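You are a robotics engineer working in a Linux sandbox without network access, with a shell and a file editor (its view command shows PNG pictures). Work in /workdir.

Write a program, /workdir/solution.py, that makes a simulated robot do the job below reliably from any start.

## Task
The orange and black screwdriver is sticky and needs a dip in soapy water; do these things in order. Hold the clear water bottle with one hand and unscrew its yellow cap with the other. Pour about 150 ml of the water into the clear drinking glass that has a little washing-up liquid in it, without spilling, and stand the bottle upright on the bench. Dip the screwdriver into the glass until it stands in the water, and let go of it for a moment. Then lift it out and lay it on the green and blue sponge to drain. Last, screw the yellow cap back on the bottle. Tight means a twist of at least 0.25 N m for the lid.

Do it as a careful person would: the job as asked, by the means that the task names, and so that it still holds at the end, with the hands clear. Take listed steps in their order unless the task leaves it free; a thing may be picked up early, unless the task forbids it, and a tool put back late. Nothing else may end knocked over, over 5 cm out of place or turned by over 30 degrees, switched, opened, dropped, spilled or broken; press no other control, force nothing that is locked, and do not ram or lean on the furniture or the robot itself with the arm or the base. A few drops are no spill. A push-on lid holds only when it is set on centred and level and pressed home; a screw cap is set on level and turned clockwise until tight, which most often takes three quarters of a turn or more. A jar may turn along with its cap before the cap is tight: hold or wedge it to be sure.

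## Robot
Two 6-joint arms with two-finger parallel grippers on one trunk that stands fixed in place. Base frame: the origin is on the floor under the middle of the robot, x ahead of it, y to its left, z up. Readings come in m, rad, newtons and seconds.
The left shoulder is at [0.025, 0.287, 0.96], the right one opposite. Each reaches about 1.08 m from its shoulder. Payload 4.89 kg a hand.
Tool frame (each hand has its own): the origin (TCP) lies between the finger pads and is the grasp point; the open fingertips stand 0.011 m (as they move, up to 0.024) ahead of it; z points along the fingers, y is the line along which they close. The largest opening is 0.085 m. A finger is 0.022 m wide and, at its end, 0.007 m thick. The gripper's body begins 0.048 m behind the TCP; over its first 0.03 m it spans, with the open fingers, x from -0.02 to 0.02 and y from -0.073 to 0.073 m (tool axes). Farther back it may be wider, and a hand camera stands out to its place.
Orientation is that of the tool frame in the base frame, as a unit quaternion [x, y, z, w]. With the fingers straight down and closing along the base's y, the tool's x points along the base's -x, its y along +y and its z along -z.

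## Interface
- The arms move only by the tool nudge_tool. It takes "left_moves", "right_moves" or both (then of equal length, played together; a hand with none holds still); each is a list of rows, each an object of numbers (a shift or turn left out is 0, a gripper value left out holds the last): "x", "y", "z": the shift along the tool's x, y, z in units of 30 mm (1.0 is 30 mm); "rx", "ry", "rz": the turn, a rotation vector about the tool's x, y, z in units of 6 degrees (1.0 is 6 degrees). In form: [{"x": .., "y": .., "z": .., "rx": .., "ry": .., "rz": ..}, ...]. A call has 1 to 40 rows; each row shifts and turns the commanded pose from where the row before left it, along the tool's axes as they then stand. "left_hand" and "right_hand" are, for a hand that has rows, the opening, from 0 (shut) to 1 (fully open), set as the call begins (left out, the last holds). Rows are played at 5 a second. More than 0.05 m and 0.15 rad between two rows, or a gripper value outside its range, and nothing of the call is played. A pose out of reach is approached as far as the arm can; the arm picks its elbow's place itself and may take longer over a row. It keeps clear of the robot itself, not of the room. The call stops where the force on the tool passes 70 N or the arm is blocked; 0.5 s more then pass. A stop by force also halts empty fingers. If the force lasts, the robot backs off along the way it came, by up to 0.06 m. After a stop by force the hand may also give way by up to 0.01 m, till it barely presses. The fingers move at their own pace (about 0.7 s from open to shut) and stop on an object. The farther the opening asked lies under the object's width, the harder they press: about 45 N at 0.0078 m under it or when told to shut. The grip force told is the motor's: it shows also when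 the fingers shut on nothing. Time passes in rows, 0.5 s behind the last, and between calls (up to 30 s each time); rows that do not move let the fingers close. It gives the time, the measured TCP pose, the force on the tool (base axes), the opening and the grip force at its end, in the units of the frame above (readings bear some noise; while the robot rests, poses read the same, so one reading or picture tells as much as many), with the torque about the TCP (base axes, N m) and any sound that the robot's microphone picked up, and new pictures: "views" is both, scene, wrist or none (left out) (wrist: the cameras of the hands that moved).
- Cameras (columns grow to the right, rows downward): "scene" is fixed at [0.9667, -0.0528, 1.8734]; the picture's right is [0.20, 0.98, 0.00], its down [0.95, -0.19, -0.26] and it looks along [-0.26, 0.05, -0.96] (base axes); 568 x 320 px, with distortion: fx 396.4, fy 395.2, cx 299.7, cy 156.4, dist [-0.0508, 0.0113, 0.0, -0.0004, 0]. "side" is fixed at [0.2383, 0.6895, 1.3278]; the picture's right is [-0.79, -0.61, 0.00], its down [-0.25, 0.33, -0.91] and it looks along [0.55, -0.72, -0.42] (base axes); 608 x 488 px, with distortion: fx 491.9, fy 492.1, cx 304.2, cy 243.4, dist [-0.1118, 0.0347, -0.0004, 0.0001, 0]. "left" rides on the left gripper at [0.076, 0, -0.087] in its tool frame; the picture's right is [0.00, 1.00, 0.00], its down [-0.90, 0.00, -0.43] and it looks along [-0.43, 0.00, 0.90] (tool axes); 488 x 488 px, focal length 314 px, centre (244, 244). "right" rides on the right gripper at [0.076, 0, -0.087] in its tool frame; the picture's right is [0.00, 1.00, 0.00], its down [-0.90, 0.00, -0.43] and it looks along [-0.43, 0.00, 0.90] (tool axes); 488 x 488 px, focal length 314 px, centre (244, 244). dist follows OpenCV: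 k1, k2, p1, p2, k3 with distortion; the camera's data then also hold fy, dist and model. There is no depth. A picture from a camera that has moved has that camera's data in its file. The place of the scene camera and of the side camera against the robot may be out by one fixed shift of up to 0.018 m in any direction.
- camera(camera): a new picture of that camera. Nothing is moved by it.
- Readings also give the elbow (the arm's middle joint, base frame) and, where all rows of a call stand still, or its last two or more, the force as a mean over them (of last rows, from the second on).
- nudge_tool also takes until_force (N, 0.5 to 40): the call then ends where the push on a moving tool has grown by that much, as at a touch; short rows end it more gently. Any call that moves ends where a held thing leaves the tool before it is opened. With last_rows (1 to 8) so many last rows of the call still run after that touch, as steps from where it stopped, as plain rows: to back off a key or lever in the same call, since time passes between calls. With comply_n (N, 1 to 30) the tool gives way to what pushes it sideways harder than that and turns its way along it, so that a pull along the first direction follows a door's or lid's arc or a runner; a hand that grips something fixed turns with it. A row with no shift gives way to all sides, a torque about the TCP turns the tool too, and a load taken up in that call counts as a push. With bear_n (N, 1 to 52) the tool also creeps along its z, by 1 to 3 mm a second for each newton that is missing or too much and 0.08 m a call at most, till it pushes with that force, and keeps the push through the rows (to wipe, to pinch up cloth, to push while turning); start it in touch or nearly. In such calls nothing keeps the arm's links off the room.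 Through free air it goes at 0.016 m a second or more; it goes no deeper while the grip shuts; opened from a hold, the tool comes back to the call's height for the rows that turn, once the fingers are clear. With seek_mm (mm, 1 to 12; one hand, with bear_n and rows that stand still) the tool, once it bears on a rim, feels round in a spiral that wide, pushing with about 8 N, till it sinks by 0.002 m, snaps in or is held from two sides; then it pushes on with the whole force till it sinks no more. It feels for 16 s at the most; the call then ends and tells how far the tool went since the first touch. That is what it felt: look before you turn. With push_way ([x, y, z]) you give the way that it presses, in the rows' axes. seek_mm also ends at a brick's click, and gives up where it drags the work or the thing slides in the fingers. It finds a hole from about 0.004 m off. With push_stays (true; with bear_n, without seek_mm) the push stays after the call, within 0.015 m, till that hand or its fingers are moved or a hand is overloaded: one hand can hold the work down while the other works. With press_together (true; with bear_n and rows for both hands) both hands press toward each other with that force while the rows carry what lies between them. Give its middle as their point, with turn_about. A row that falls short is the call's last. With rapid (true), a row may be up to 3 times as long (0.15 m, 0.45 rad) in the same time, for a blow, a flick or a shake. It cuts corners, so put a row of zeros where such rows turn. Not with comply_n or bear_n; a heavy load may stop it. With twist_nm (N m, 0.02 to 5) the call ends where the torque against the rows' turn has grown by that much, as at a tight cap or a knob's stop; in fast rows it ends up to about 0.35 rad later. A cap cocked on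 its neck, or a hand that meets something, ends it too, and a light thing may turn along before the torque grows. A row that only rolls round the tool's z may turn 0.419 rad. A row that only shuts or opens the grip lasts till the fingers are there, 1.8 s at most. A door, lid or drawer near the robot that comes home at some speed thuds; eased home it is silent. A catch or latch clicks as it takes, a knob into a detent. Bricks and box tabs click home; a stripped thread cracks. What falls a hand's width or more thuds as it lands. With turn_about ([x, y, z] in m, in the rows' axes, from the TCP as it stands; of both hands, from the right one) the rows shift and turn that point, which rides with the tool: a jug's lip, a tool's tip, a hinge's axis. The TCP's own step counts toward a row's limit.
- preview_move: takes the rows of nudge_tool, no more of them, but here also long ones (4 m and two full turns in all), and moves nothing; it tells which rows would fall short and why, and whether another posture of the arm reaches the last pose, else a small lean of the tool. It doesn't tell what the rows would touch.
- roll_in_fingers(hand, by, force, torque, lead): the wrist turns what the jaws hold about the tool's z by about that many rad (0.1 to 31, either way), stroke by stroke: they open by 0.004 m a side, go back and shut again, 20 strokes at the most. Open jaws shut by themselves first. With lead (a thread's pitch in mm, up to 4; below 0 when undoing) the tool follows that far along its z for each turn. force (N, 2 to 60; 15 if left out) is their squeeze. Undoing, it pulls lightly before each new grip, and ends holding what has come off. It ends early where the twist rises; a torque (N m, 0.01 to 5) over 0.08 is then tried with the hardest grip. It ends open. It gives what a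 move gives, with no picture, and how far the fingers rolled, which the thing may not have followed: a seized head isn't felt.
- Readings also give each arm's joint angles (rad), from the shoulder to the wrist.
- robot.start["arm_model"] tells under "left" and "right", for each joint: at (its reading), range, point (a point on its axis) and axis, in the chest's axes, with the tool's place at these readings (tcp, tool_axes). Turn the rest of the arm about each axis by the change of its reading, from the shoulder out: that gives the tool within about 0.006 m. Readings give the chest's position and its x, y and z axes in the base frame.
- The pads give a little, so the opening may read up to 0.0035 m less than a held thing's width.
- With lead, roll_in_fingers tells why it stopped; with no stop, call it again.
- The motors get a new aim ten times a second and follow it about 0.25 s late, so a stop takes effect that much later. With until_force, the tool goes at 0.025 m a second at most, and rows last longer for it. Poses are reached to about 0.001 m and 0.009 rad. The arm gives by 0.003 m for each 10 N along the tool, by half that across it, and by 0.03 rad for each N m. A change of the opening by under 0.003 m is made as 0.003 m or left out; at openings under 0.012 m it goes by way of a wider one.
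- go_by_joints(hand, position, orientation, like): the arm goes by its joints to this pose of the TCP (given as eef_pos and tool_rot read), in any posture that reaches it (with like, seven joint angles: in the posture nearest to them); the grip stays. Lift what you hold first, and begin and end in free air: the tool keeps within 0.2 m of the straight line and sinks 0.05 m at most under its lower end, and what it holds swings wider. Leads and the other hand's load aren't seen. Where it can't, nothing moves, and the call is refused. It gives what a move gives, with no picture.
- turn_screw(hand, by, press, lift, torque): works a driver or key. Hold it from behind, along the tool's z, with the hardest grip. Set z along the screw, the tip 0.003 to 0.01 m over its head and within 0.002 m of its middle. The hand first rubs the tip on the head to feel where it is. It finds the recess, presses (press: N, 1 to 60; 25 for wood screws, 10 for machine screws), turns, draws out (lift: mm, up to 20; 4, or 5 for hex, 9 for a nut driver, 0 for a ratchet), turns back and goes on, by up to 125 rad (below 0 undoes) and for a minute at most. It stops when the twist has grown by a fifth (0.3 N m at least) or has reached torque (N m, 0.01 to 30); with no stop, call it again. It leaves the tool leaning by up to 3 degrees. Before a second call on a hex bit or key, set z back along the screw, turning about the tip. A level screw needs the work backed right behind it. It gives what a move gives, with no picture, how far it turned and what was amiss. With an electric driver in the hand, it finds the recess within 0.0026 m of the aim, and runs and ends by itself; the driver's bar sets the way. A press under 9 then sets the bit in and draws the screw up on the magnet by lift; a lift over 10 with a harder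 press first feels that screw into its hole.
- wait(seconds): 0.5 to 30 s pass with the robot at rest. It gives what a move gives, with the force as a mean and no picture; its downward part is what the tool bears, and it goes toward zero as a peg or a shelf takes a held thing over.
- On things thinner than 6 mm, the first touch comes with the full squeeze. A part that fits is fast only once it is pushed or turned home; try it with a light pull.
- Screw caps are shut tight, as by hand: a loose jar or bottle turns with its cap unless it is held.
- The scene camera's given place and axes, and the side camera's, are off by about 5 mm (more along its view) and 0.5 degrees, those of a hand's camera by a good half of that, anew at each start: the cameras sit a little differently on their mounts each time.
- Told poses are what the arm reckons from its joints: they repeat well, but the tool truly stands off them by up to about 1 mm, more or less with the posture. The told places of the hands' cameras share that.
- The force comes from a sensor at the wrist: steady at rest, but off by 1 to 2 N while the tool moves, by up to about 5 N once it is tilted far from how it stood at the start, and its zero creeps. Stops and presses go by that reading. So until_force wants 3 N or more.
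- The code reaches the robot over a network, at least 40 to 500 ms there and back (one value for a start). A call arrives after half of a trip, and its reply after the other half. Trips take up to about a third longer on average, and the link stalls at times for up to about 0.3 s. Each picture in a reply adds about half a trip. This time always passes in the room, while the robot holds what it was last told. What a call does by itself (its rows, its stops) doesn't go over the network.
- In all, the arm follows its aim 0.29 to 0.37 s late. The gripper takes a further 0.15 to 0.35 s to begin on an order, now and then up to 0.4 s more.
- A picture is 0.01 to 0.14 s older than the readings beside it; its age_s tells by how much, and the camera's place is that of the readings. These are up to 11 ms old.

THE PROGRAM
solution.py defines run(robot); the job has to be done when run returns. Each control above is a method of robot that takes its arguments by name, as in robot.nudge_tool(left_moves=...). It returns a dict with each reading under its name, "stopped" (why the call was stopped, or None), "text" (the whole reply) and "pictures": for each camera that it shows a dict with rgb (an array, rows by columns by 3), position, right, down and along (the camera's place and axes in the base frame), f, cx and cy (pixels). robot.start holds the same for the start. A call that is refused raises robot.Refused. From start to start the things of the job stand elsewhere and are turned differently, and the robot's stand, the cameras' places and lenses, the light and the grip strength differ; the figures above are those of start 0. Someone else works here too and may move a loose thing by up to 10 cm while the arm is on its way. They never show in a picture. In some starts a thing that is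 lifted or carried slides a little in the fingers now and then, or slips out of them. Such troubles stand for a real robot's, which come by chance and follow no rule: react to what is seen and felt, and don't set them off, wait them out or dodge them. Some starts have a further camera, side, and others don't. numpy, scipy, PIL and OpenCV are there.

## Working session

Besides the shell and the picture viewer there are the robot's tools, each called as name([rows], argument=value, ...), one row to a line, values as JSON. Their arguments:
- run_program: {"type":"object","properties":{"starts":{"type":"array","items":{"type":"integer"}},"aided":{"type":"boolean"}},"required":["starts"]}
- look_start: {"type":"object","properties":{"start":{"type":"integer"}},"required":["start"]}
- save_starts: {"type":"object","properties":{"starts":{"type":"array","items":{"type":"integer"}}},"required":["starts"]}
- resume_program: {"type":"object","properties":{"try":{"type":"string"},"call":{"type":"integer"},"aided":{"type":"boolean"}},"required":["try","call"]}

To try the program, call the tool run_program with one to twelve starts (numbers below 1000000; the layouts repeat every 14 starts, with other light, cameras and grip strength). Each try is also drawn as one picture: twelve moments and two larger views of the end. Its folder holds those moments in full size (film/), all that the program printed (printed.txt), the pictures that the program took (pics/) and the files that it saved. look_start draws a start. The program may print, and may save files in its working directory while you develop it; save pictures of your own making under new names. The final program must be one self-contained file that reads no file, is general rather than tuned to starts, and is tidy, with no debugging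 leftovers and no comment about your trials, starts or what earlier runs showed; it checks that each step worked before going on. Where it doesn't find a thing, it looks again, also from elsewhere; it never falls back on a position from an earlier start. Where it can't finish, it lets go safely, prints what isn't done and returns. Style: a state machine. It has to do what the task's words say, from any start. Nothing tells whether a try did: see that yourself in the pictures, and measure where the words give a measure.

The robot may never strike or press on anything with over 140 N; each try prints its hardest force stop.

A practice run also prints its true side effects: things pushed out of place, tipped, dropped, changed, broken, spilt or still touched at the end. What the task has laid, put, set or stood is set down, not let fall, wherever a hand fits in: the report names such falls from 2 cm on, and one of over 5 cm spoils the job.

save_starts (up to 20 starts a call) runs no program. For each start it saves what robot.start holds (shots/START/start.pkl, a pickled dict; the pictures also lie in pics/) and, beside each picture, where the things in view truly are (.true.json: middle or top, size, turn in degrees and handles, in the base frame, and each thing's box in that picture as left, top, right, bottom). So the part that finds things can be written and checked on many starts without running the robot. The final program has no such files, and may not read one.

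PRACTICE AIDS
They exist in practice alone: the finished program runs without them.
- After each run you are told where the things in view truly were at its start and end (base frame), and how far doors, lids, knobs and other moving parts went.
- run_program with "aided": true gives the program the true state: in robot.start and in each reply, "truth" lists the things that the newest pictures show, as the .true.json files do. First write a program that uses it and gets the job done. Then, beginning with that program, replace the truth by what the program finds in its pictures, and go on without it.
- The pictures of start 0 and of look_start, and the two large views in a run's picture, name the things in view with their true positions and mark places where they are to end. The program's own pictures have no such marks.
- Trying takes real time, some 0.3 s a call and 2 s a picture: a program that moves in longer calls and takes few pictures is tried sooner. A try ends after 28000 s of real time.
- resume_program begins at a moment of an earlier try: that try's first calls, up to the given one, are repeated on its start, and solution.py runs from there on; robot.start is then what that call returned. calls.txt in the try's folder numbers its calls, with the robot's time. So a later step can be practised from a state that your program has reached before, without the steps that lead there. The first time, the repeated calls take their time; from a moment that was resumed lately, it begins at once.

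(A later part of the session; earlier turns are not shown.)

run_program(starts=[134,140,141,142,143,144,145,146,147,148,149,150], aided=true)

```text
start 134: the program ran to its end; ended at 498 s after 223 calls; force stops 0; side effects: none; picture: runs/025_start134/film.png
truly, at the start (base frame, m): water bottle middle [0.717, 0.088, 0.856], turned 33.0 degrees; drinking glass middle [0.797, -0.182, 0.805], turned -22.0 degrees; repair bench top top [0.96, -0.02, 0.75], turned 0.0 degrees; cross screwdriver middle [0.753, -0.076, 0.765], turned 168.0 degrees; sponge middle [0.801, 0.425, 0.766]; lid middle [0.717, 0.088, 0.96], turned 33.0 degrees; solid state drive middle [0.896, -0.05, 0.804], turned -90.0 degrees
truly, at the end (base frame, m): water bottle middle [0.639, -0.321, 0.856], turned 14.0 degrees; drinking glass middle [0.797, -0.182, 0.805], turned -22.0 degrees; repair bench top top [0.96, -0.02, 0.75], turned 0.0 degrees; cross screwdriver middle [0.783, 0.406, 0.793], turned -120.0 degrees; sponge middle [0.801, 0.424, 0.766]; lid middle [0.639, -0.321, 0.96], turned -148.0 degrees
truly, parts that move: tape stop key slides from 0 (shut) to 4 (open) mm: -0 at the start, -0 to -0 on the way, -0 at the end; pedal footswitch slides from 0 (shut) to 3 (open) mm: -0 at the start, -0 to -0 on the way, -0 at the end; pedal power switch slides from 0 (shut) to 12 (open) mm: 0 at the start, 0 to 0 on the way, 0 at the end; tape record key slides from 0 (shut) to 4 (open) mm: -0 at the start, -0 to -0 on the way, -0 at the end; tape play key slides from 0 (shut) to 4 (open) mm: -0 at the start, -0 to -0 on the way, -0 at the end; tape rewind key slides from 0 (shut) to 4 (open) mm: -0 at the start, -0 to -0 on the way, -0 at the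 end; tape volume knob turns from 0 (shut) to 270 (open) degrees: 0 at the start, 0 to 0 on the way, 0 at the end; tape recorder lid turns from 0 (shut) to 100 (open) degrees: -0 at the start, -0 to -0 on the way, -0 at the end
SURVEY
HOLD_BOTTLE
STEADY_BOTTLE
UNSCREW
PUT_CAP_DOWN
POUR
STAND_BOTTLE
TAKE_DRIVER
DIP
TAKE_DRIVER
DRAIN
HOLD_BOTTLE
STEADY_BOTTLE
TAKE_CAP
SCREW_ON
CLEAR_HANDS
Done, with about 155 ml poured.

start 140: the program ran to its end; ended at 642 s after 318 calls; force stops 0; side effects: none; picture: runs/025_start140/film.png
truly, at the start (base frame, m): water bottle middle [0.816, 0.039, 0.856], turned 134.0 degrees; drinking glass middle [0.871, -0.215, 0.805], turned -4.0 degrees; repair bench top top [1.01, -0.07, 0.75], turned 0.0 degrees; cross screwdriver middle [0.737, -0.384, 0.765], turned 3.0 degrees; sponge middle [0.849, 0.367, 0.766]; lid middle [0.816, 0.039, 0.96], turned 134.0 degrees
truly, at the end (base frame, m): water bottle middle [0.689, -0.203, 0.856], turned 109.0 degrees; drinking glass middle [0.871, -0.215, 0.805], turned -4.0 degrees; repair bench top top [1.01, -0.07, 0.75], turned 0.0 degrees; cross screwdriver middle [0.935, 0.251, 0.767], turned 110.0 degrees; sponge middle [0.848, 0.365, 0.766]
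truly, parts that move: tape stop key slides from 0 (shut) to 4 (open) mm: -0 at the start, -0 to -0 on the way, -0 at the end; pedal footswitch slides from 0 (shut) to 3 (open) mm: -0 at the start, -0 to -0 on the way, -0 at the end; pedal power switch slides from 0 (shut) to 12 (open) mm: 0 at the start, 0 to 0 on the way, 0 at the end; dock copy key slides from 0 (shut) to 3 (open) mm: -0 at the start, -0 to -0 on the way, -0 at the end; tape rewind key slides from 0 (shut) to 4 (open) mm: -0 at the start, -0 to -0 on the way, -0 at the end; tape volume knob turns from 0 (shut) to 270 (open) degrees: 0 at the start, 0 to 0 on the way, 0 at the end; tape play key slides from 0 (shut) to 4 (open) mm: -0 at the start, -0 to -0 on the way, -0 at the end; tape record key slides from 0 (shut) to 4 (open) mm: -0 at the start, -0 to -0 on the way, -0 at the end
SURVEY
HOLD_BOTTLE
STEADY_BOTTLE
UNSCREW
PUT_CAP_DOWN
POUR
STAND_BOTTLE
TAKE_DRIVER
DIP
TAKE_DRIVER
DRAIN
  setback: the driver slipped out of the fingers
SEARCH
TAKE_DRIVER
  setback: there is no room to take the screwdriver
HOLD_BOTTLE
STAND_BOTTLE
TAKE_DRIVER
  setback: there is no room to take the screwdriver
HOLD_BOTTLE
STAND_BOTTLE
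TAKE_DRIVER
  setback: there is no room to take the screwdriver
HOLD_BOTTLE
STAND_BOTTLE
TAKE_DRIVER
  setback: there is no room to take the screwdriver
HOLD_BOTTLE
STAND_BOTTLE
TAKE_DRIVER
  setback: there is no room to take the screwdriver
HOLD_BOTTLE
STAND_BOTTLE
TAKE_DRIVER
  setback: there is no room to take the screwdriver
HOLD_BOTTLE
STAND_BOTTLE
Not done: laying the screwdriver on the sponge; screwing the cap on; clearing the hands.

start 141: the program ran to its end; ended at 514 s after 235 calls; force stops 0; side effects: none; picture: runs/025_start141/film.png
truly, at the start (base frame, m): water bottle middle [0.719, 0.374, 0.856], turned -88.0 degrees; drinking glass middle [0.722, 0.049, 0.805], turned 94.0 degrees; repair bench top top [0.96, 0.03, 0.75], turned 0.0 degrees; cross screwdriver middle [0.733, -0.352, 0.765], turned -94.0 degrees; sponge middle [0.614, 0.402, 0.766]; lid middle [0.719, 0.374, 0.96], turned -88.0 degrees
truly, at the end (base frame, m): water bottle middle [0.639, 0.2, 0.856], turned -119.0 degrees; drinking glass middle [0.722, 0.049, 0.805], turned 94.0 degrees; repair bench top top [0.96, 0.03, 0.75], turned 0.0 degrees; cross screwdriver middle [0.612, 0.372, 0.796], turned -86.0 degrees; sponge middle [0.614, 0.402, 0.766]; lid middle [0.639, 0.2, 0.96], turned -29.0 degrees
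truly, parts that move: tape stop key slides from 0 (shut) to 4 (open) mm: -0 at the start, -0 to -0 on the way, -0 at the end; tape rewind key slides from 0 (shut) to 4 (open) mm: -0 at the start, -0 to -0 on the way, -0 at the end; tape volume knob turns from 0 (shut) to 270 (open) degrees: 0 at the start, 0 to 0 on the way, 0 at the end; tape play key slides from 0 (shut) to 4 (open) mm: -0 at the start, -0 to -0 on the way, -0 at the end; tape record key slides from 0 (shut) to 4 (open) mm: -0 at the start, -0 to -0 on the way, -0 at the end; dock copy key slides from 0 (shut) to 3 (open) mm: -0 at the start, -0 to -0 on the way, -0 at the end; echo time knob turns from 0 (shut) to 270 (open) degrees: 0 at the start, 0 to 0 on the way, 0 at the end; echo mix knob turns from 0 (shut) to 270 (open) degrees: 0 at the start, 0 to 0 on the way, 0 at the end
SURVEY
HOLD_BOTTLE
STEADY_BOTTLE
UNSCREW
PUT_CAP_DOWN
POUR
STAND_BOTTLE
TAKE_DRIVER
DIP
TAKE_DRIVER
DRAIN
HOLD_BOTTLE
STEADY_BOTTLE
TAKE_CAP
SCREW_ON
CLEAR_HANDS
Done, with about 146 ml poured.

start 142: the program ran to its end; ended at 586 s after 233 calls; force stops 0; side effects: none; picture: runs/025_start142/film.png
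truly, at the start (base frame, m): water bottle middle [0.765, 0.049, 0.856], turned -13.0 degrees; drinking glass middle [0.661, -0.035, 0.805], turned 100.0 degrees; repair bench top top [0.96, -0.02, 0.75], turned 0.0 degrees; cross screwdriver middle [0.779, -0.346, 0.765], turned -5.0 degrees; sponge middle [0.675, 0.251, 0.766]; lid middle [0.765, 0.049, 0.96], turned -13.0 degrees
truly, at the end (base frame, m): water bottle middle [0.753, 0.053, 0.856], turned -16.0 degrees; drinking glass middle [0.659, -0.035, 0.805], turned 101.0 degrees; repair bench top top [0.96, -0.02, 0.75], turned 0.0 degrees; cross screwdriver middle [0.698, 0.278, 0.794], turned 33.0 degrees; sponge middle [0.675, 0.251, 0.766]
truly, parts that move: tape stop key slides from 0 (shut) to 4 (open) mm: -0 at the start, -0 to -0 on the way, -0 at the end; pedal footswitch slides from 0 (shut) to 3 (open) mm: -0 at the start, -0 to -0 on the way, -0 at the end; echo time knob turns from 0 (shut) to 270 (open) degrees: 0 at the start, 0 to 0 on the way, 0 at the end; tape rewind key slides from 0 (shut) to 4 (open) mm: -0 at the start, -0 to -0 on the way, -0 at the end; tape volume knob turns from 0 (shut) to 270 (open) degrees: 0 at the start, 0 to 0 on the way, 0 at the end; tape play key slides from 0 (shut) to 4 (open) mm: -0 at the start, -0 to -0 on the way, -0 at the end
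SURVEY
HOLD_BOTTLE
STEADY_BOTTLE
UNSCREW
PUT_CAP_DOWN
POUR
STAND_BOTTLE
TAKE_DRIVER
DIP
TAKE_DRIVER
  setback: the fingers missed the driver
TAKE_DRIVER
DRAIN
HOLD_BOTTLE
STEADY_BOTTLE
TAKE_CAP
SCREW_ON
CLEAR_HANDS
Done, with about 146 ml poured.

start 143: the program ran to its end; ended at 602 s after 273 calls; force stops 0; side effects: none; picture: runs/025_start143/film.png
truly, at the start (base frame, m): water bottle middle [0.673, 0.114, 0.856], turned 173.0 degrees; drinking glass middle [0.795, 0.015, 0.805], turned 122.0 degrees; repair bench top top [0.96, -0.07, 0.75], turned 0.0 degrees; cross screwdriver middle [0.67, -0.482, 0.765], turned 61.0 degrees; sponge middle [0.778, 0.366, 0.766]; lid middle [0.673, 0.114, 0.96], turned 173.0 degrees
truly, at the end (base frame, m): water bottle middle [0.639, -0.361, 0.856], turned 151.0 degrees; drinking glass middle [0.795, 0.015, 0.805], turned 122.0 degrees; repair bench top top [0.96, -0.07, 0.75], turned 0.0 degrees; cross screwdriver middle [0.75, 0.381, 0.794], turned 135.0 degrees; sponge middle [0.778, 0.366, 0.766]; lid middle [0.639, -0.361, 0.96], turned -33.0 degrees
truly, parts that move: tape rewind key slides from 0 (shut) to 4 (open) mm: -0 at the start, -0 to -0 on the way, -0 at the end; tape play key slides from 0 (shut) to 4 (open) mm: -0 at the start, -0 to -0 on the way, -0 at the end; tape stop key slides from 0 (shut) to 4 (open) mm: -0 at the start, -0 to -0 on the way, -0 at the end; tape volume knob turns from 0 (shut) to 270 (open) degrees: 0 at the start, 0 to 0 on the way, 0 at the end; pedal footswitch slides from 0 (shut) to 3 (open) mm: -0 at the start, -0 to -0 on the way, -0 at the end; echo mix knob turns from 0 (shut) to 270 (open) degrees: 0 at the start, 0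 to 0 on the way, 0 at the end; echo time knob turns from 0 (shut) to 270 (open) degrees: 0 at the start, 0 to 0 on the way, 0 at the end; pedal power switch slides from 0 (shut) to 12 (open) mm: 0 at the start, 0 to 0 on the way, 0 at the end
SURVEY
HOLD_BOTTLE
STEADY_BOTTLE
UNSCREW
PUT_CAP_DOWN
POUR
STAND_BOTTLE
TAKE_DRIVER
  setback: the fingers missed the driver
TAKE_DRIVER
  setback: the fingers missed the driver
TAKE_DRIVER
DIP
TAKE_DRIVER
  setback: the fingers missed the driver
TAKE_DRIVER
  setback: the fingers missed the driver
TAKE_DRIVER
DRAIN
HOLD_BOTTLE
STEADY_BOTTLE
TAKE_CAP
SCREW_ON
CLEAR_HANDS
Done, with about 147 ml poured.

start 144: the program ran to its end; ended at 524 s after 237 calls; force stops 0; side effects: none; picture: runs/025_start144/film.png
truly, at the start (base frame, m): water bottle middle [0.613, -0.12, 0.856], turned -134.0 degrees; drinking glass middle [0.801, -0.139, 0.805], turned 172.0 degrees; repair bench top top [0.96, -0.07, 0.75], turned 0.0 degrees; cross screwdriver middle [0.847, -0.401, 0.765], turned -92.0 degrees; sponge middle [0.755, 0.381, 0.766]; lid middle [0.613, -0.12, 0.96], turned -134.0 degrees
truly, at the end (base frame, m): water bottle middle [0.801, -0.012, 0.856], turned -85.0 degrees; drinking glass middle [0.801, -0.139, 0.805], turned 172.0 degrees; repair bench top top [0.96, -0.07, 0.75], turned 0.0 degrees; cross screwdriver middle [0.731, 0.404, 0.793], turned 128.0 degrees; sponge middle [0.755, 0.381, 0.766]
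truly, parts that move: tape rewind key slides from 0 (shut) to 4 (open) mm: -0 at the start, -0 to -0 on the way, -0 at the end; tape play key slides from 0 (shut) to 4 (open) mm: -0 at the start, -0 to -0 on the way, -0 at the end; tape stop key slides from 0 (shut) to 4 (open) mm: -0 at the start, -0 to -0 on the way, -0 at the end; echo time knob turns from 0 (shut) to 270 (open) degrees: 0 at the start, 0 to 0 on the way, 0 at the end; tape record key slides from 0 (shut) to 4 (open) mm: -0 at the start, -0 to -0 on the way, -0 at the end; tape volume knob turns from 0 (shut) to 270 (open) degrees: 0 at the start, 0 to 0 on the way, 0 at the end; pedal footswitch slides from 0 (shut) to 3 (open) mm: -0 at the start, -0 to -0 on the way, -0 at the end; dock copy key slides from 0 (shut) to 3 (open) mm: -0 at the start, -0 to -0 on the way, -0 at the end
SURVEY
HOLD_BOTTLE
STEADY_BOTTLE
UNSCREW
PUT_CAP_DOWN
POUR
STAND_BOTTLE
TAKE_DRIVER
  setback: the driver is not to be seen where it was
SEARCH
TAKE_DRIVER
DIP
TAKE_DRIVER
DRAIN
HOLD_BOTTLE
STEADY_BOTTLE
TAKE_CAP
SCREW_ON
CLEAR_HANDS
Done, with about 149 ml poured.

start 145: the program ran to its end; ended at 625 s after 284 calls; force stops 0; side effects: none; picture: runs/025_start145/film.png
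truly, at the start (base frame, m): water bottle middle [0.824, 0.109, 0.856], turned 145.0 degrees; drinking glass middle [0.881, -0.206, 0.805], turned 40.0 degrees; repair bench top top [1.01, -0.07, 0.75], turned 0.0 degrees; cross screwdriver middle [0.782, -0.572, 0.765], turned 157.0 degrees; sponge middle [0.772, 0.256, 0.766]; lid middle [0.824, 0.109, 0.96], turned 145.0 degrees
truly, at the end (base frame, m): water bottle middle [0.687, -0.12, 0.856], turned 122.0 degrees; drinking glass middle [0.881, -0.206, 0.805], turned 40.0 degrees; repair bench top top [1.01, -0.07, 0.75], turned 0.0 degrees; cross screwdriver middle [0.793, 0.232, 0.793], turned -64.0 degrees; sponge middle [0.772, 0.256, 0.766]; lid middle [0.687, -0.12, 0.96], turned 98.0 degrees
truly, parts that move: tape stop key slides from 0 (shut) to 4 (open) mm: -0 at the start, -0 to -0 on the way, -0 at the end; tape rewind key slides from 0 (shut) to 4 (open) mm: -0 at the start, -0 to -0 on the way, -0 at the end; tape volume knob turns from 0 (shut) to 270 (open) degrees: 0 at the start, 0 to 0 on the way, 0 at the end; pedal footswitch slides from 0 (shut) to 3 (open) mm: -0 at the start, -0 to -0 on the way, -0 at the end; pedal power switch slides from 0 (shut) to 12 (open) mm: 0 at the start, 0 to 0 on the way, 0 at the end; echo mix knob turns from 0 (shut) to 270 (open) degrees: 0 at the start, 0 to 0 on the way, 0 at the end; echo time knob turns from 0 (shut) to 270 (open) degrees: 0 at the start, 0 to 0 on the way, 0 at the end; tape record key slides from 0 (shut) to 4 (open) mm: -0 at the start, -0 to -0 on the way, -0 at the end
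SURVEY
HOLD_BOTTLE
STEADY_BOTTLE
UNSCREW
PUT_CAP_DOWN
POUR
STAND_BOTTLE
TAKE_DRIVER
  setback: the driver is not to be seen where it was
SEARCH
TAKE_DRIVER
TAKE_DRIVER
DIP
TAKE_DRIVER
DRAIN
HOLD_BOTTLE
STEADY_BOTTLE
TAKE_CAP
SCREW_ON
  setback: the cap has slid in the fingers
TAKE_CAP
SCREW_ON
CLEAR_HANDS
Done, with about 152 ml poured.

start 146: the program ran to its end; ended at 535 s after 235 calls; force stops 0; side effects: none; picture: runs/025_start146/film.png
truly, at the start (base frame, m): water bottle middle [0.606, 0.185, 0.856], turned 91.0 degrees; drinking glass middle [0.756, -0.038, 0.805], turned -110.0 degrees; repair bench top top [0.96, -0.02, 0.75], turned 0.0 degrees; cross screwdriver middle [0.66, -0.378, 0.765], turned 152.0 degrees; sponge middle [0.77, 0.517, 0.766]; lid middle [0.606, 0.185, 0.96], turned 91.0 degrees
truly, at the end (base frame, m): water bottle middle [0.64, -0.12, 0.856], turned 90.0 degrees; drinking glass middle [0.756, -0.038, 0.805], turned -110.0 degrees; repair bench top top [0.96, -0.02, 0.75], turned 0.0 degrees; cross screwdriver middle [0.758, 0.487, 0.795], turned -114.0 degrees; sponge middle [0.77, 0.517, 0.766]; lid middle [0.64, -0.12, 0.96], turned -119.0 degrees
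truly, parts that move: tape stop key slides from 0 (shut) to 4 (open) mm: -0 at the start, -0 to -0 on the way, -0 at the end; tape rewind key slides from 0 (shut) to 4 (open) mm: -0 at the start, -0 to -0 on the way, -0 at the end; tape volume knob turns from 0 (shut) to 270 (open) degrees: 0 at the start, 0 to 0 on the way, 0 at the end; pedal footswitch slides from 0 (shut) to 3 (open) mm: -0 at the start, -0 to -0 on the way, -0 at the end; echo time knob turns from 0 (shut) to 270 (open) degrees: 0 at the start, 0 to 0 on the way, 0 at the end; echo mix knob turns from 0 (shut) to 270 (open) degrees: 0 at the start, 0 to 0 on the way, 0 at the end; pedal power switch slides from 0 (shut) to 12 (open) mm: 0 at the start, 0 to 0 on the way, 0 at the end; dock copy key slides from 0 (shut) to 3 (open) mm: -0 at the start, -0 to -0 on the way, -0 at the end
SURVEY
HOLD_BOTTLE
STEADY_BOTTLE
UNSCREW
PUT_CAP_DOWN
POUR
STAND_BOTTLE
TAKE_DRIVER
DIP
TAKE_DRIVER
DRAIN
HOLD_BOTTLE
STEADY_BOTTLE
TAKE_CAP
SCREW_ON
CLEAR_HANDS
Done, with about 147 ml poured.

start 147: the program ran to its end; ended at 691 s after 290 calls; force stops 0; side effects: none; picture: runs/025_start147/film.png
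truly, at the start (base frame, m): water bottle middle [0.753, 0.303, 0.856], turned 88.0 degrees; drinking glass middle [0.795, -0.005, 0.805], turned 101.0 degrees; repair bench top top [0.96, -0.02, 0.75], turned 0.0 degrees; cross screwdriver middle [0.699, -0.493, 0.765], turned 61.0 degrees; sponge middle [0.688, 0.502, 0.766]; lid middle [0.753, 0.303, 0.96], turned 88.0 degrees
truly, at the end (base frame, m): water bottle middle [0.638, -0.36, 0.856], turned 60.0 degrees; drinking glass middle [0.795, -0.005, 0.805], turned 102.0 degrees; repair bench top top [0.96, -0.02, 0.75], turned 0.0 degrees; cross screwdriver middle [0.676, 0.471, 0.795], turned -87.0 degrees; sponge middle [0.688, 0.502, 0.766]; lid middle [0.638, -0.36, 0.96], turned -126.0 degrees
truly, parts that move: tape stop key slides from 0 (shut) to 4 (open) mm: -0 at the start, -0 to -0 on the way, -0 at the end; tape rewind key slides from 0 (shut) to 4 (open) mm: -0 at the start, -0 to -0 on the way, -0 at the end; tape play key slides from 0 (shut) to 4 (open) mm: -0 at the start, -0 to -0 on the way, -0 at the end; tape record key slides from 0 (shut) to 4 (open) mm: -0 at the start, -0 to -0 on the way, -0 at the end; tape volume knob turns from 0 (shut) to 270 (open) degrees: 0 at the start, 0 to 0 on the way, 0 at the end; tape recorder lid turns from 0 (shut) to 100 (open) degrees: -0 at the start, -0 to -0 on the way, -0 at the end; echo time knob turns from 0 (shut) to 270 (open) degrees: 0 at the start, 0 to 0 on the way, 0 at the end; echo mix knob turns from 0 (shut) to 270 (open) degrees: 0 at the start, 0 to 0 on the way, 0 at the end
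SURVEY
HOLD_BOTTLE
STEADY_BOTTLE
UNSCREW
PUT_CAP_DOWN
POUR
STAND_BOTTLE
TAKE_DRIVER
  setback: the driver is not to be seen where it was
SEARCH
TAKE_DRIVER
  setback: the driver is not where the plan had it
TAKE_DRIVER
DIP
TAKE_DRIVER
  setback: the fingers missed the driver
TAKE_DRIVER
  setback: the fingers missed the driver
TAKE_DRIVER
  setback: the fingers missed the driver
TAKE_DRIVER
DRAIN
HOLD_BOTTLE
STEADY_BOTTLE
TAKE_CAP
SCREW_ON
CLEAR_HANDS
Done, with about 157 ml poured.

start 148: the program ran to its end; ended at 521 s after 229 calls; force stops 0; side effects: none; picture: runs/025_start148/film.png
truly, at the start (base frame, m): water bottle middle [0.717, 0.088, 0.856], turned 33.0 degrees; drinking glass middle [0.797, -0.182, 0.805], turned -22.0 degrees; repair bench top top [0.96, -0.02, 0.75], turned 0.0 degrees; cross screwdriver middle [0.753, -0.076, 0.765], turned 168.0 degrees; sponge middle [0.801, 0.425, 0.766]; lid middle [0.717, 0.088, 0.96], turned 33.0 degrees
truly, at the end (base frame, m): water bottle middle [0.639, -0.36, 0.856], turned 5.0 degrees; drinking glass middle [0.797, -0.182, 0.805], turned -22.0 degrees; repair bench top top [0.96, -0.02, 0.75], turned 0.0 degrees; cross screwdriver middle [0.782, 0.399, 0.795], turned -129.0 degrees; sponge middle [0.801, 0.425, 0.766]; lid middle [0.639, -0.36, 0.96], turned 164.0 degrees
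truly, parts that move: tape stop key slides from 0 (shut) to 4 (open) mm: -0 at the start, -0 to -0 on the way, -0 at the end; pedal footswitch slides from 0 (shut) to 3 (open) mm: -0 at the start, -0 to -0 on the way, -0 at the end; pedal power switch slides from 0 (shut) to 12 (open) mm: 0 at the start, 0 to 0 on the way, 0 at the end; tape rewind key slides from 0 (shut) to 4 (open) mm: -0 at the start, -0 to -0 on the way, -0 at the end; tape volume knob turns from 0 (shut) to 270 (open) degrees: 0 at the start, 0 to 0 on the way, 0 at the end; tape play key slides from 0 (shut) to 4 (open) mm: -0 at the start, -0 to -0 on the way, -0 at the end; tape record key slides from 0 (shut) to 4 (open) mm: -0 at the start, -0 to -0 on the way, -0 at the end; tape recorder lid turns from 0 (shut) to 100 (open) degrees: -0 at the start, -0 to -0 on the way, -0 at the end
SURVEY
HOLD_BOTTLE
STEADY_BOTTLE
UNSCREW
PUT_CAP_DOWN
POUR
STAND_BOTTLE
TAKE_DRIVER
  setback: the fingers missed the driver
TAKE_DRIVER
  setback: the driver is not where the plan had it
TAKE_DRIVER
DIP
TAKE_DRIVER
DRAIN
HOLD_BOTTLE
STEADY_BOTTLE
TAKE_CAP
SCREW_ON
CLEAR_HANDS
Done, with about 146 ml poured.

start 149: the program ran to its end; ended at 298 s after 151 calls; force stops 0; side effects: water tipped; spilled 353 ml or g; something was spilt; picture: runs/025_start149/film.png
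truly, at the start (base frame, m): water bottle middle [0.779, 0.077, 0.856], turned -174.0 degrees; drinking glass middle [0.79, -0.205, 0.805], turned -164.0 degrees; repair bench top top [0.96, -0.07, 0.75], turned 0.0 degrees; cross screwdriver middle [0.68, -0.339, 0.765], turned -9.0 degrees; sponge middle [0.79, 0.298, 0.766]; lid middle [0.779, 0.077, 0.96], turned -174.0 degrees
truly, at the end (base frame, m): water bottle middle [0.908, -0.002, 0.781], turned 111.0 degrees; drinking glass middle [0.79, -0.205, 0.805], turned -164.0 degrees; repair bench top top [0.96, -0.07, 0.75], turned 0.0 degrees; cross screwdriver middle [0.68, -0.339, 0.765], turned -9.0 degrees; sponge middle [0.79, 0.298, 0.766]
truly, parts that move: tape rewind key slides from 0 (shut) to 4 (open) mm: -0 at the start, -0 to -0 on the way, -0 at the end; tape play key slides from 0 (shut) to 4 (open) mm: -0 at the start, -0 to -0 on the way, -0 at the end; tape stop key slides from 0 (shut) to 4 (open) mm: -0 at the start, -0 to -0 on the way, -0 at the end; tape volume knob turns from 0 (shut) to 270 (open) degrees: 0 at the start, 0 to 0 on the way, 0 at the end; pedal footswitch slides from 0 (shut) to 3 (open) mm: -0 at the start, -0 to -0 on the way, -0 at the end
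SURVEY
HOLD_BOTTLE
STEADY_BOTTLE
UNSCREW
PUT_CAP_DOWN
POUR
  setback: the left hand fell short (stopped in row 19 (left hand): the arm was blocked; the commanded pose is now the measured one)
POUR
  setback: there is no room for the left hand
POUR
  setback: there is no room for the left hand
POUR
  setback: there is no room for the left hand
POUR
  setback: there is no room for the left hand
POUR
  setback: there is no room for the left hand
Not done: pouring the water; standing the bottle down; dipping the screwdriver; laying the screwdriver on the sponge; screwing the cap on; clearing the hands.

start 150: the program ran to its end; ended at 608 s after 279 calls; force stops 0; side effects: none; picture: runs/025_start150/film.png
truly, at the start (base frame, m): water bottle middle [0.631, 0.225, 0.856], turned -68.0 degrees; drinking glass middle [0.69, -0.219, 0.805], turned -48.0 degrees; repair bench top top [0.96, -0.02, 0.75], turned 0.0 degrees; cross screwdriver middle [0.778, -0.372, 0.765], turned -33.0 degrees; sponge middle [0.727, 0.061, 0.766]; lid middle [0.631, 0.225, 0.96], turned -68.0 degrees
truly, at the end (base frame, m): water bottle middle [0.8, -0.122, 0.856], turned -104.0 degrees; drinking glass middle [0.69, -0.219, 0.805], turned -48.0 degrees; repair bench top top [0.96, -0.02, 0.75], turned 0.0 degrees; cross screwdriver middle [0.742, 0.094, 0.795], turned 82.0 degrees; sponge middle [0.727, 0.061, 0.766]
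truly, parts that move: tape stop key slides from 0 (shut) to 4 (open) mm: -0 at the start, -0 to -0 on the way, -0 at the end; tape rewind key slides from 0 (shut) to 4 (open) mm: -0 at the start, -0 to -0 on the way, -0 at the end; tape volume knob turns from 0 (shut) to 270 (open) degrees: 0 at the start, 0 to 0 on the way, 0 at the end; tape play key slides from 0 (shut) to 4 (open) mm: -0 at the start, -0 to -0 on the way, -0 at the end; pedal power switch slides from 0 (shut) to 12 (open) mm: 0 at the start, 0 to 0 on the way, 0 at the end; pedal footswitch slides from 0 (shut) to 3 (open) mm: -0 at the start, -0 to -0 on the way, -0 at the end; dock copy key slides from 0 (shut) to 3 (open) mm: -0 at the start, -0 to -0 on the way, -0 at the end
SURVEY
HOLD_BOTTLE
STEADY_BOTTLE
UNSCREW
PUT_CAP_DOWN
POUR
STAND_BOTTLE
TAKE_DRIVER
  setback: the fingers missed the driver
TAKE_DRIVER
DIP
TAKE_DRIVER
  setback: the fingers missed the driver
TAKE_DRIVER
  setback: the fingers missed the driver
TAKE_DRIVER
  setback: the fingers missed the driver
TAKE_DRIVER
DRAIN
HOLD_BOTTLE
STEADY_BOTTLE
TAKE_CAP
SCREW_ON
CLEAR_HANDS
Done, with about 147 ml poured.
```

```bash
cd /workdir; grep -B2 "fingers missed" runs/025_start14[23]/log.txt | grep -v view | cut -c1-170 | head -8; grep -h -B3 "fingers missed" runs/025_*/log.txt | grep "_hand': 0.0}" | sed 's/.* w //' | tr '\n' ' '; echo; awk '/^POUR/{p=1} p' runs/025_start149/log.txt | cut -c1-230 | tail -42
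```

```text
runs/025_start142/log.txt-   #175 t=423.1 nudge_tool right {'right_moves': 7} [ 0.6641 -0.0964  0.9636] F [ 1.1  1.5 -0.3] w 0.0851 
runs/025_start142/log.txt- after TAKE_DRIVER #175 cpu 16 {'glass': [0.663, -0.036], 'sponge': [0.677, 0.251], 'cap': [0.838, -0.2], 'bottle': [0.751, 0.054], 'driver': [0
runs/025_start142/log.txt:  setback: the fingers missed the driver
--
runs/025_start143/log.txt-   #155 t=317.0 nudge_tool right {'right_moves': 7} [ 0.6456 -0.5255  0.8545] F [ 0.7  0.5 -1.9] w 0.0551 
runs/025_start143/log.txt- after TAKE_DRIVER #155 cpu 11 {'glass': [0.794, 0.015], 'sponge': [0.78, 0.366], 'driver': [0.617, -0.574], 'cap': [0.838, -0.239], 'bottle': [
runs/025_start143/log.txt:  setback: the fingers missed the driver
--

   view 43 right OFF held bottle [  4. -16.   1.] tilt 87 vs 86
   level 0.0180 ml 0 tilt 86.3
   locate q [0.8]
   #134 t=268.9 nudge_tool left {'left_moves': 8} [ 0.7906 -0.0734  0.9117] F [-1.3  2.4  0.4] w 0.0575 
   #135 t=271.6 wait right {'seconds': 2.0} [ 0.8407 -0.2566  0.9315] F [-1.5  0.3  0. ] w 0.0851 
   #136 t=273.3 nudge_tool left {'left_moves': 5} [ 0.7913 -0.0697  0.8965] F [-1.1  2.1  0.8] w 0.0575 
   #137 t=275.5 wait right {'seconds': 1.5} [ 0.8407 -0.2566  0.9315] F [-1.4  0.4  0. ] w 0.0851 
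   view 44 left OFF held bottle [  4. -16.  -1.] tilt 94 vs 86
   view 45 right OFF held bottle [  4. -16.  -1.] tilt 94 vs 86
   level 0.0180 ml 0 tilt 93.9
   locate q [0.88]
   #140 t=280.2 nudge_tool left {'left_moves': 19} [ 0.79   -0.0806  0.8819] F [-2.1  1.3  3. ] w 0.0575 stopped in row 19 (left hand): the arm was blocked; the commanded pose is now the measured one
 after POUR #140 cpu 8 {'glass': [0.791, -0.205], 'sponge': [0.788, 0.298], 'driver': [0.576, -0.325], 'cap': [0.754, -0.52]}
  setback: the left hand fell short (stopped in row 19 (left hand): the arm was blocked; the commanded pose is now the measured one)
   #141 t=285.4 nudge_tool right {'right_moves': 22} [ 0.5204 -0.4402  1.1701] F [-0.3  0.1  0.5] w 0.0851 
POUR
   view 46 scene OFF held bottle [ 4. -2. 16.] tilt 25 vs 8
 after POUR #142 cpu 8 {'glass': [0.791, -0.205], 'sponge': [0.788, 0.298], 'driver': [0.576, -0.325], 'cap': [0.754, -0.52]}
  setback: there is no room for the left hand
POUR
   view 47 scene OFF held bottle [ 4. -2. 16.] tilt 25 vs 8
 after POUR #143 cpu 8 {'glass': [0.791, -0.205], 'sponge': [0.788, 0.298], 'driver': [0.576, -0.325], 'cap': [0.754, -0.52]}
  setback: there is no room for the left hand
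POUR
   view 48 scene OFF held bottle [ 4. -2. 16.] tilt 25 vs 8
 after POUR #144 cpu 8 {'glass': [0.791, -0.205], 'sponge': [0.788, 0.298], 'driver': [0.576, -0.325], 'cap': [0.754, -0.52]}
  setback: there is no room for the left hand
POUR
   view 49 scene OFF held bottle [ 4. -2. 16.] tilt 25 vs 8
 after POUR #145 cpu 8 {'glass': [0.791, -0.205], 'sponge': [0.788, 0.298], 'driver': [0.576, -0.325], 'cap': [0.754, -0.52]}
  setback: there is no room for the left hand
POUR
   view 50 scene OFF held bottle [ 4. -2. 16.] tilt 25 vs 8
 after POUR #146 cpu 9 {'glass': [0.791, -0.205], 'sponge': [0.788, 0.298], 'driver': [0.576, -0.325], 'cap': [0.754, -0.52]}
  setback: there is no room for the left hand
   view 51 scene OFF held bottle [ 4. -2. 16.] tilt 25 vs 8
 after STAND_BOTTLE #147 cpu 9 {'glass': [0.791, -0.205], 'sponge': [0.788, 0.298], 'driver': [0.576, -0.325], 'cap': [0.754, -0.52]}
   #148 t=289.6 nudge_tool left {'left_moves': 25, 'until_force': 4} [ 0.7863 -0.0811  0.893 ] F [-2.4  1.6  1.2] w 0.0575 stopped in row 4 (left hand): the arm was blocked (hand on something outside); the commanded pose is now th
   #149 t=290.9 nudge_tool left {'left_moves': 1, 'left_hand': 1.0} [ 0.7863 -0.0811  0.8931] F [-2.3  2.3  1.5] w 0.0851 
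   #150 t=292.6 nudge_tool left {'left_moves': 5} [ 0.7124 -0.0765  0.8608] F [-1.4  1.1  2.1] w 0.0851 
   #151 t=298.1 nudge_tool left {'left_moves': 23} [0.6204 0.44   1.1701] F [-0.4  1.8  1.5] w 0.0851 
Not done: pouring the water; standing the bottle down; dipping the screwdriver; laying the screwdriver on the sponge; screwing the cap on; clearing the hands.
```

View /workdir/runs/025_start149/film.png

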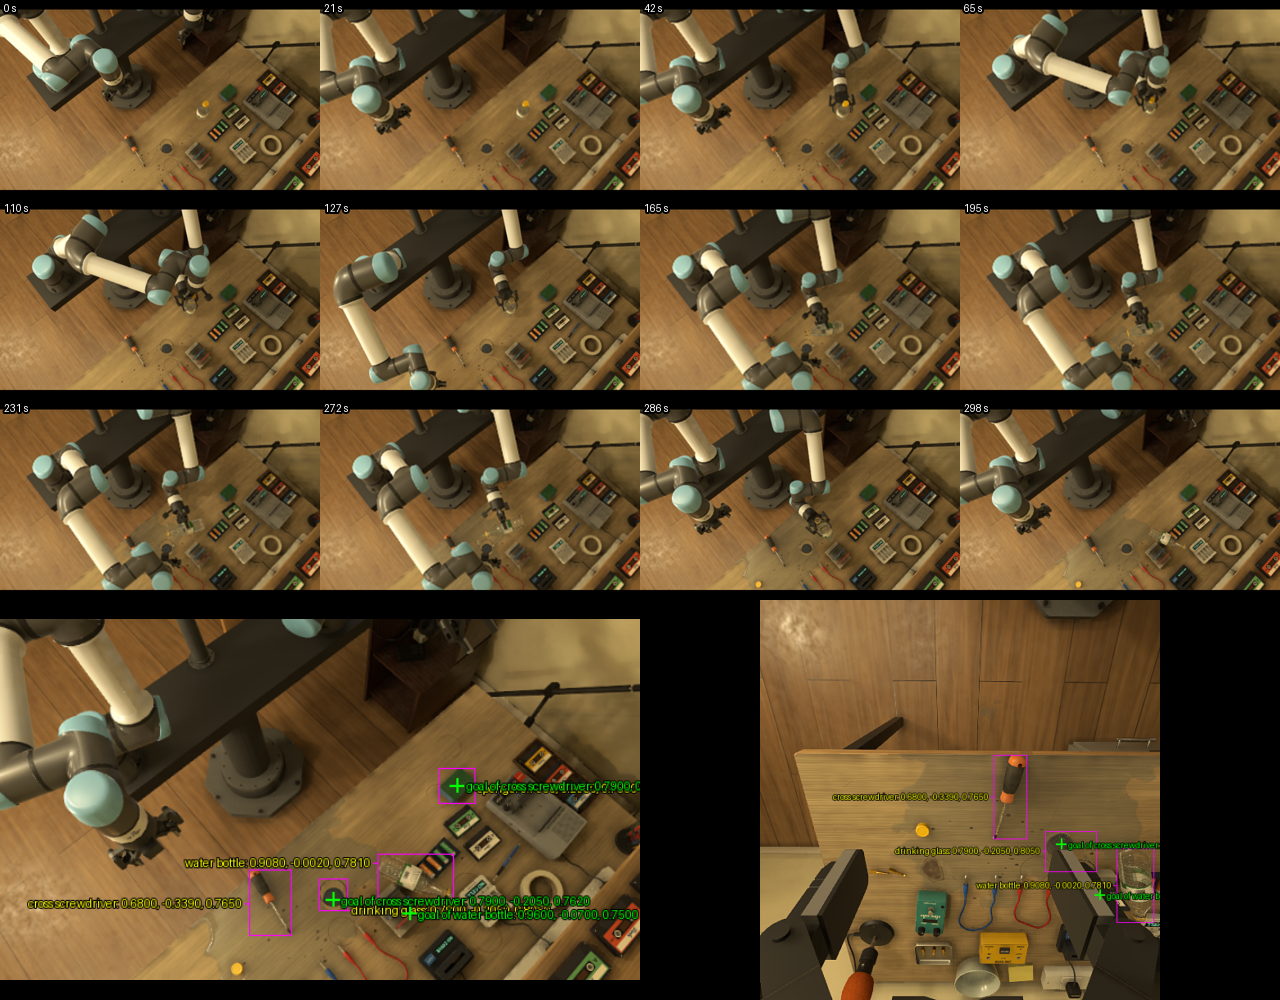

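```bash
cd /workdir && awk '/^HOLD_BOTTLE/{p=1} p' runs/025_start149/log.txt | grep -v "locate q" | cut -c1-150 | sed -n '1,12p;36,84p'; grep -h -B5 "fingers missed" runs/025_*/log.txt | grep "hand': 0.0}" | sed 's/.* w //' | tr '\n' ' '
```

```text
HOLD_BOTTLE
   view 5 scene
   #15 t=24.9 nudge_tool left {'left_moves': 1, 'left_hand': 1.0} [0.5203 0.4399 1.1695] F [-0.2  1.2 -0.2] w 0.0851 
   #16 t=28.9 go_by_joints left {} [0.6198 0.4403 1.1701] F [0.7 1.6 1.9] w 0.0851 
   #17 t=32.1 nudge_tool left {'left_moves': 12} [0.6784 0.1589 0.9938] F [-1.6  2.   1.3] w 0.0851 
   view 6 left
   spot bottle [0.7808 0.0749 0.75  ] moved [ 1.9 -0.8  0. ] err [ 1.8 -2.1  0.5] tilt 0
   #19 t=36.7 nudge_tool left {'left_moves': 8, 'until_force': 10} [0.7394 0.1108 0.9444] F [-2.1  1.7  1.4] w 0.0851 
   view 7 left
   spot bottle [0.7793 0.0765 0.75  ] moved [-1.4  1.6  0. ] err [ 0.3 -0.5  0.5] tilt 0
   #21 t=42.1 nudge_tool left {'left_moves': 10, 'until_force': 10} [0.7787 0.0754 0.8456] F [-1.6  1.7  1. ] w 0.0851 
   #22 t=44.3 nudge_tool left {'left_moves': 1, 'left_hand': 0.0} [0.7787 0.0757 0.8459] F [-1.1  2.6  0.3] w 0.0575 
 after UNSCREW #38 cpu 5 {'glass': [0.789, -0.206], 'sponge': [0.788, 0.298], 'driver': [0.576, -0.325]}
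PUT_CAP_DOWN
   view 12 scene
   #40 t=117.8 nudge_tool right {'right_moves': 36} [ 0.7569 -0.5198  0.8438] F [0.  0.3 0.4] w 0.0313 
   #41 t=119.3 nudge_tool right {'right_moves': 4} [ 0.7553 -0.5196  0.8048] F [0.1 0.6 0.1] w 0.0313 
   #42 t=120.7 nudge_tool right {'right_moves': 3, 'until_force': 5.0} [ 0.7545 -0.5201  0.7949] F [-0.4 -0.1 -0.1] w 0.0313 
   #43 t=123.8 nudge_tool right {'right_moves': 23, 'until_force': 4.0} [ 0.7546 -0.5203  0.7744] F [-0.1 -0.3  0.8] w 0.0313 stopped in row 12 (right
   #44 t=125.1 nudge_tool right {'right_moves': 1, 'right_hand': 0.7058823529411764} [ 0.7546 -0.5202  0.7744] F [-0.2  0.   0.4] w 0.06 
   #45 t=127.0 nudge_tool right {'right_moves': 6} [ 0.7544 -0.5199  0.8446] F [-0.7  0.1  0.3] w 0.06 
   view 13 right
   spot cap [ 0.7539 -0.5197  0.75  ] moved [-0.5  0.6 -0. ] err [-1.1  0.3  0.5] tilt 0
 after PUT_CAP_DOWN #46 cpu 5 {'glass': [0.789, -0.206], 'sponge': [0.788, 0.298], 'driver': [0.576, -0.325], 'cap': [0.754, -0.52]}
POUR
   view 14 scene
   #48 t=133.7 nudge_tool right {'right_moves': 27} [ 0.5186 -0.4404  1.1696] F [-0.3  0.  -0.4] w 0.06 
   #49 t=135.8 nudge_tool left {'left_moves': 7} [0.7148 0.0393 0.8912] F [-1.2  2.1 -3.5] w 0.0575 
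   view 15 left
   #51 t=139.2 nudge_tool left {'left_moves': 12} [ 0.7891 -0.0786  0.8903] F [-1.4  2.7 -2.1] w 0.0575 
   #52 t=140.6 nudge_tool right {'right_moves': 1, 'right_hand': 1.0} [ 0.5189 -0.4405  1.1694] F [-0.2  0.  -0.1] w 0.0851 
   #53 t=145.8 nudge_tool right {'right_moves': 22} [ 0.8405 -0.2564  0.932 ] F [-1.1  0.   0.1] w 0.0851 
   view 16 right
   spot glass [ 0.7908 -0.2051  0.75  ] moved [1.3 0.7 0. ] err [ 0.8 -0.1  0. ] tilt 0
   view 17 left
   #56 t=150.5 nudge_tool left {'left_moves': 18} [ 0.7908 -0.1086  0.8747] F [-0.7  2.3 -2.2] w 0.0575 
   #57 t=153.1 wait right {'seconds': 2.0} [ 0.8407 -0.2566  0.9315] F [-1.   0.1 -0.2] w 0.0851 
   #58 t=154.9 nudge_tool left {'left_moves': 5} [ 0.7918 -0.1001  0.8825] F [-0.4  2.3 -2.3] w 0.0575 
   #59 t=157.0 wait right {'seconds': 1.5} [ 0.8408 -0.2566  0.9315] F [-1.1 -0.1 -0.2] w 0.0851 
   view 18 left
   inspect bottle moved [-32.5 -12.8  17.5] deg 23.7 before err [-0.4  0.2 -0.3] tilt 37 after err [ 9.9 -7.  10.2] tilt 37
   view 19 right OFF held bottle [10. -7. 10.] tilt 37 vs 43
   level 0.0180 ml 0 tilt 43.0
   #62 t=162.2 nudge_tool left {'left_moves': 20} [ 0.7909 -0.0727  0.8636] F [-1.9  1.6 -2.9] w 0.0575 
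   #63 t=164.8 wait right {'seconds': 2.0} [ 0.8408 -0.2566  0.9315] F [-1.1  0.  -0.1] w 0.0851 
   #64 t=166.5 nudge_tool left {'left_moves': 5} [ 0.7898 -0.0786  0.8553] F [-0.9  2.2 -2.4] w 0.0575 
   #65 t=168.6 wait right {'seconds': 1.5} [ 0.8408 -0.2566  0.9315] F [-1.2  0.  -0.2] w 0.0851 
   view 20 left OFF held bottle [  4. -14.   7.] tilt 64 vs 62
   view 21 right OFF held bottle [  4. -14.   7.] tilt 64 vs 62
   level 0.0180 ml 0 tilt 62.0
   #68 t=171.1 nudge_tool left {'left_moves': 7} [ 0.7909 -0.0705  0.8693] F [-1.3  0.5 -2.2] w 0.0575 
   #69 t=173.7 wait right {'seconds': 2.0} [ 0.8408 -0.2566  0.9315] F [-1.2  0.1 -0.4] w 0.0851 
   #70 t=175.5 nudge_tool left {'left_moves': 5} [ 0.791  -0.074   0.8598] F [-1.6  1.5 -2.6] w 0.0575 
   #71 t=177.6 wait right {'seconds': 1.5} [ 0.8408 -0.2566  0.9315] F [-1.   0.2  0. ] w 0.0851 
   view 22 left OFF held bottle [  4. -14.   6.] tilt 69 vs 67
   view 23 right OFF held bottle [  4. -14.   6.] tilt 69 vs 67
   level 0.0180 ml 0 tilt 67.2
   #74 t=179.9 nudge_tool left {'left_moves': 6} [ 0.7906 -0.0693  0.874 ] F [-1.5  2.2 -1.8] w 0.0575 
   #75 t=182.6 wait right {'seconds': 2.0} [ 0.8408 -0.2566  0.9315] F [-1.1  0.1 -0.2] w 0.0851 
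   #76 t=184.3 nudge_tool left {'left_moves': 5} [ 0.7906 -0.0722  0.864 ] F [-1.3  2.2 -2. ] w 0.0575 
   #77 t=186.4 wait right {'seconds': 1.5} [ 0.8408 -0.2566  0.9315] F [-1.   0.2  0. ] w 0.0851 
0.0336  0.0337  0.0337  0.0337  0.0337  0.0336  0.0336  0.0336  0.0336  0.0337  0.0337  0.034  0.0337  
```

```bash
cd /workdir && ls runs/025_start149/pics | grep -v json | tr '\n' ' '; cat mont.py
```

```text
000_left.png 000_right.png 000_scene.png 000_side.png 003_left.png 006_left.png 011_right.png 013_right.png 016_scene.png 017_scene.png 022_left.png 024_left.png 029_left.png 032_left.png 041_right.png 044_right.png 049_scene.png 058_right.png 059_scene.png 063_left.png 068_right.png 069_left.png 075_left.png 076_right.png 082_left.png 083_right.png 089_left.png 090_right.png 096_left.png 097_right.png 103_left.png 104_right.png 109_left.png 110_right.png 116_left.png 117_right.png 123_left.png 124_right.png 130_left.png 131_right.png 136_left.png 137_right.png 143_left.png 144_right.png 150_left.png 151_right.png 156_left.png 157_right.png 163_left.png 164_right.png 167_scene.png 168_scene.png 169_scene.png 170_scene.png 171_scene.png 172_scene.png import sys,cv2,numpy as np
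def mont(ims,cols,out,scale=1):
    ims=[cv2.imread(i) if isinstance(i,str) else i for i in ims]
    if scale!=1: ims=[cv2.resize(i,None,fx=scale,fy=scale,interpolation=cv2.INTER_CUBIC if scale>1 else cv2.INTER_AREA) for i in ims]
    h=max(i.shape[0] for i in ims);w=max(i.shape[1] for i in ims)
    rows=(len(ims)+cols-1)//cols
    M=np.zeros((rows*h,cols*w,3),np.uint8)
    for k,i in enumerate(ims):
        if i.ndim==2: i=cv2.cvtColor(i,cv2.COLOR_GRAY2BGR)
        M[k//cols*h:k//cols*h+i.shape[0],k%cols*w:k%cols*w+i.shape[1]]=i
    cv2.imwrite(out,M)
if __name__=='__main__':
    mont(sys.argv[4:],int(sys.argv[2]),sys.argv[1],float(sys.argv[3]))
```

```bash
cd /workdir && cat dv.py | head -50; cat corpus.py | head -30; ls t_*.py
```

```text
"""offline helpers: load(run) -> list of (View, meta); overlay(view, marks, pose)"""
from sol import *
import pickle,glob,sys,time
from mont import mont
from t_col import truth
np.set_printoptions(precision=3,suppress=True,linewidth=200)
KEY = {"bottle": "water bottle", "glass": "drinking glass", "driver": "cross screwdriver", "sponge": "sponge", "cap": "lid"}
def metas(run): return pickle.load(open(run+'/views.pkl','rb'))
def load(run,which=None):
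    L=metas(run); fs=[f for f in sorted(glob.glob(run+'/pics/*.png')) if not f.split('/')[-1].startswith('000')]
    fs=fs[len(fs)-len(L):]
    def pic(i): return dict(L[i]['cam'],rgb=cv2.imread(fs[i])[...,::-1].copy(),name=L[i]['camera'])
    def told(m): return pose(*(np.array(m['cam'][k]) for k in("position","along","right")))
    eyes=Eyes(None)
    if 'mounts' in L[-1]: eyes.mounts=L[-1]['mounts']
    else:
        for k,c in enumerate(('left','right')):
            idx=[i for i,m in enumerate(L) if m['camera']==c][:2]
            eyes.mounts[c]=np.linalg.inv(L[idx[0]]['arms'][k][0])@told(L[idx[0]])
            eyes.tints[c]=L[idx[0]]['tint']; eyes.calibrate(c,[View(pic(i),told(L[i]),L[i]['tint'],NO_BALLS) for i in idx])
    out=[]
    for i,(m,f) in enumerate(zip(L,fs)):
        if which is not None and i not in which: continue
        c=m['camera']; assert c in f,(i,f)
        m['i']=i; m['file']=f
        P=m['arms'][c=='right'][0]@eyes.mounts[c] if c in('left','right') else eyes.mounts.get(c,told(m))
        out.append((View(pic(i),P,m['tint'],m['screens']),m))
    return out
def true_pose(name,t):
    c=np.array(t['centre'])
    if name=='driver':
        a=heading(t['yaw']*DEG)
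        if t.get('tilt',0)>3: a=unit(c-np.array(t['handles'][0]))
        return axis_pose(c-0.102*a,a)
    if name=='sponge':
        k=np.array(t['corners']); e=[level(k[(i+1)%4]-k[i]) for i in range(4)]; return upright(c,bearing(max(e,key=length)))
    return upright(c)
def overlay(v,marks,P,size=260,half=0.075,centre=None,layer=None):
    c=place_of(P)+0.05*P[:3,2] if centre is None else centre
    uv=v.project(c[None])[0]; k=size/(2*half*v.scale(c))
    M=np.array([[k,0,size/2-k*uv[0]],[0,k,size/2-k*uv[1]]])
    src=v.camera['rgb'][...,::-1] if layer is None else cv2.cvtColor((v.layers[layer].clip(0,1)*255).astype(np.uint8),cv2.COLOR_GRAY2BGR)
    im=cv2.warpAffine(np.ascontiguousarray(src),M,(size,size),flags=cv2.INTER_CUBIC)
    if layer is None: im=cv2.convertScaleAbs(im,alpha=1.4)
    for m in (marks(v,P) if marks else []):
        seen=v.sees(apply(P,m.points)); off,st=trace(v,P,m,0.003)
        for p,s,o,g,n in zip(v.project(apply(P,m.points)),seen,off,st,m.normals):
            q=(M@np.append(p,1)); col=(255,0,0) if not s else (0,255,0) if g>0.4 else (0,255,255) if g>0.15 else (0,0,255)
            cv2.circle(im,(int(q[0]*8),int(q[1]*8)),8,col,-1,cv2.LINE_AA,3)
    return im
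"""cases(runs): every spot() call of aided runs, as (run, name, [(View,meta)])"""
from dv import *
import re
def calls(r):
    out=[]; pend=[]; fresh=True
    for l in open(r+'/log.txt').read().split('\n'):
        w=l.split()
        if not w: continue
        if w[0]=='view':
            if fresh: pend=[]
            pend.append(int(w[1])); fresh=False
        elif w[0]=='spot': out.append((w[1],list(pend))); fresh=True
        elif 'is not to be seen' in l: out.append((w[2],list(pend))); fresh=True
        elif w[0]!='locate': fresh=True
    return out
def stub(m):
    j=Job.__new__(Job); j.things=dict(m['things']); j.surface=m['surface']; j.capped=m['capped']; j.driver_rest=m['rest']; j.missing={}
    class Rg: pass
    j.rig=Rg(); j.rig.arms=[]
    for (P,o,l),n in zip(m['arms'],('left','right')):
        a=Arm.__new__(Arm); a.name=n; a.pose=P; a.opening=o; a.load=l and Load(*l); j.rig.arms.append(a)
    j.holder,j.capper=j.rig.arms
    return j
MID = {"bottle": 0.1065, "glass": 0.055, "driver": 0.102, "sponge": 0.016, "cap": 0.0065}
def true_of(name,ms):
    for m in ms[::-1]:
        if KEY[name] in m['truth']: return m['truth'][KEY[name]]
def tpose(name,t):
    if name=='driver':
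        c=np.array(t['centre']); a=unit(c-np.array(t['handles'][0])); return axis_pose(c-0.102*a,a)
t_b.py
t_b2.py
t_b3.py
t_bias.py
t_cal.py
t_cap.py
t_cap2.py
t_cap3.py
t_cap4.py
t_col.py
t_d.py
t_drop.py
t_fake.py
t_fuzz.py
t_fz2.py
t_gl.py
t_hb.py
t_hb2.py
t_hb3.py
t_hb4.py
t_hb5.py
t_hb6.py
t_loc.py
t_ortho.py
t_p.py
t_survey.py
t_w.py
```

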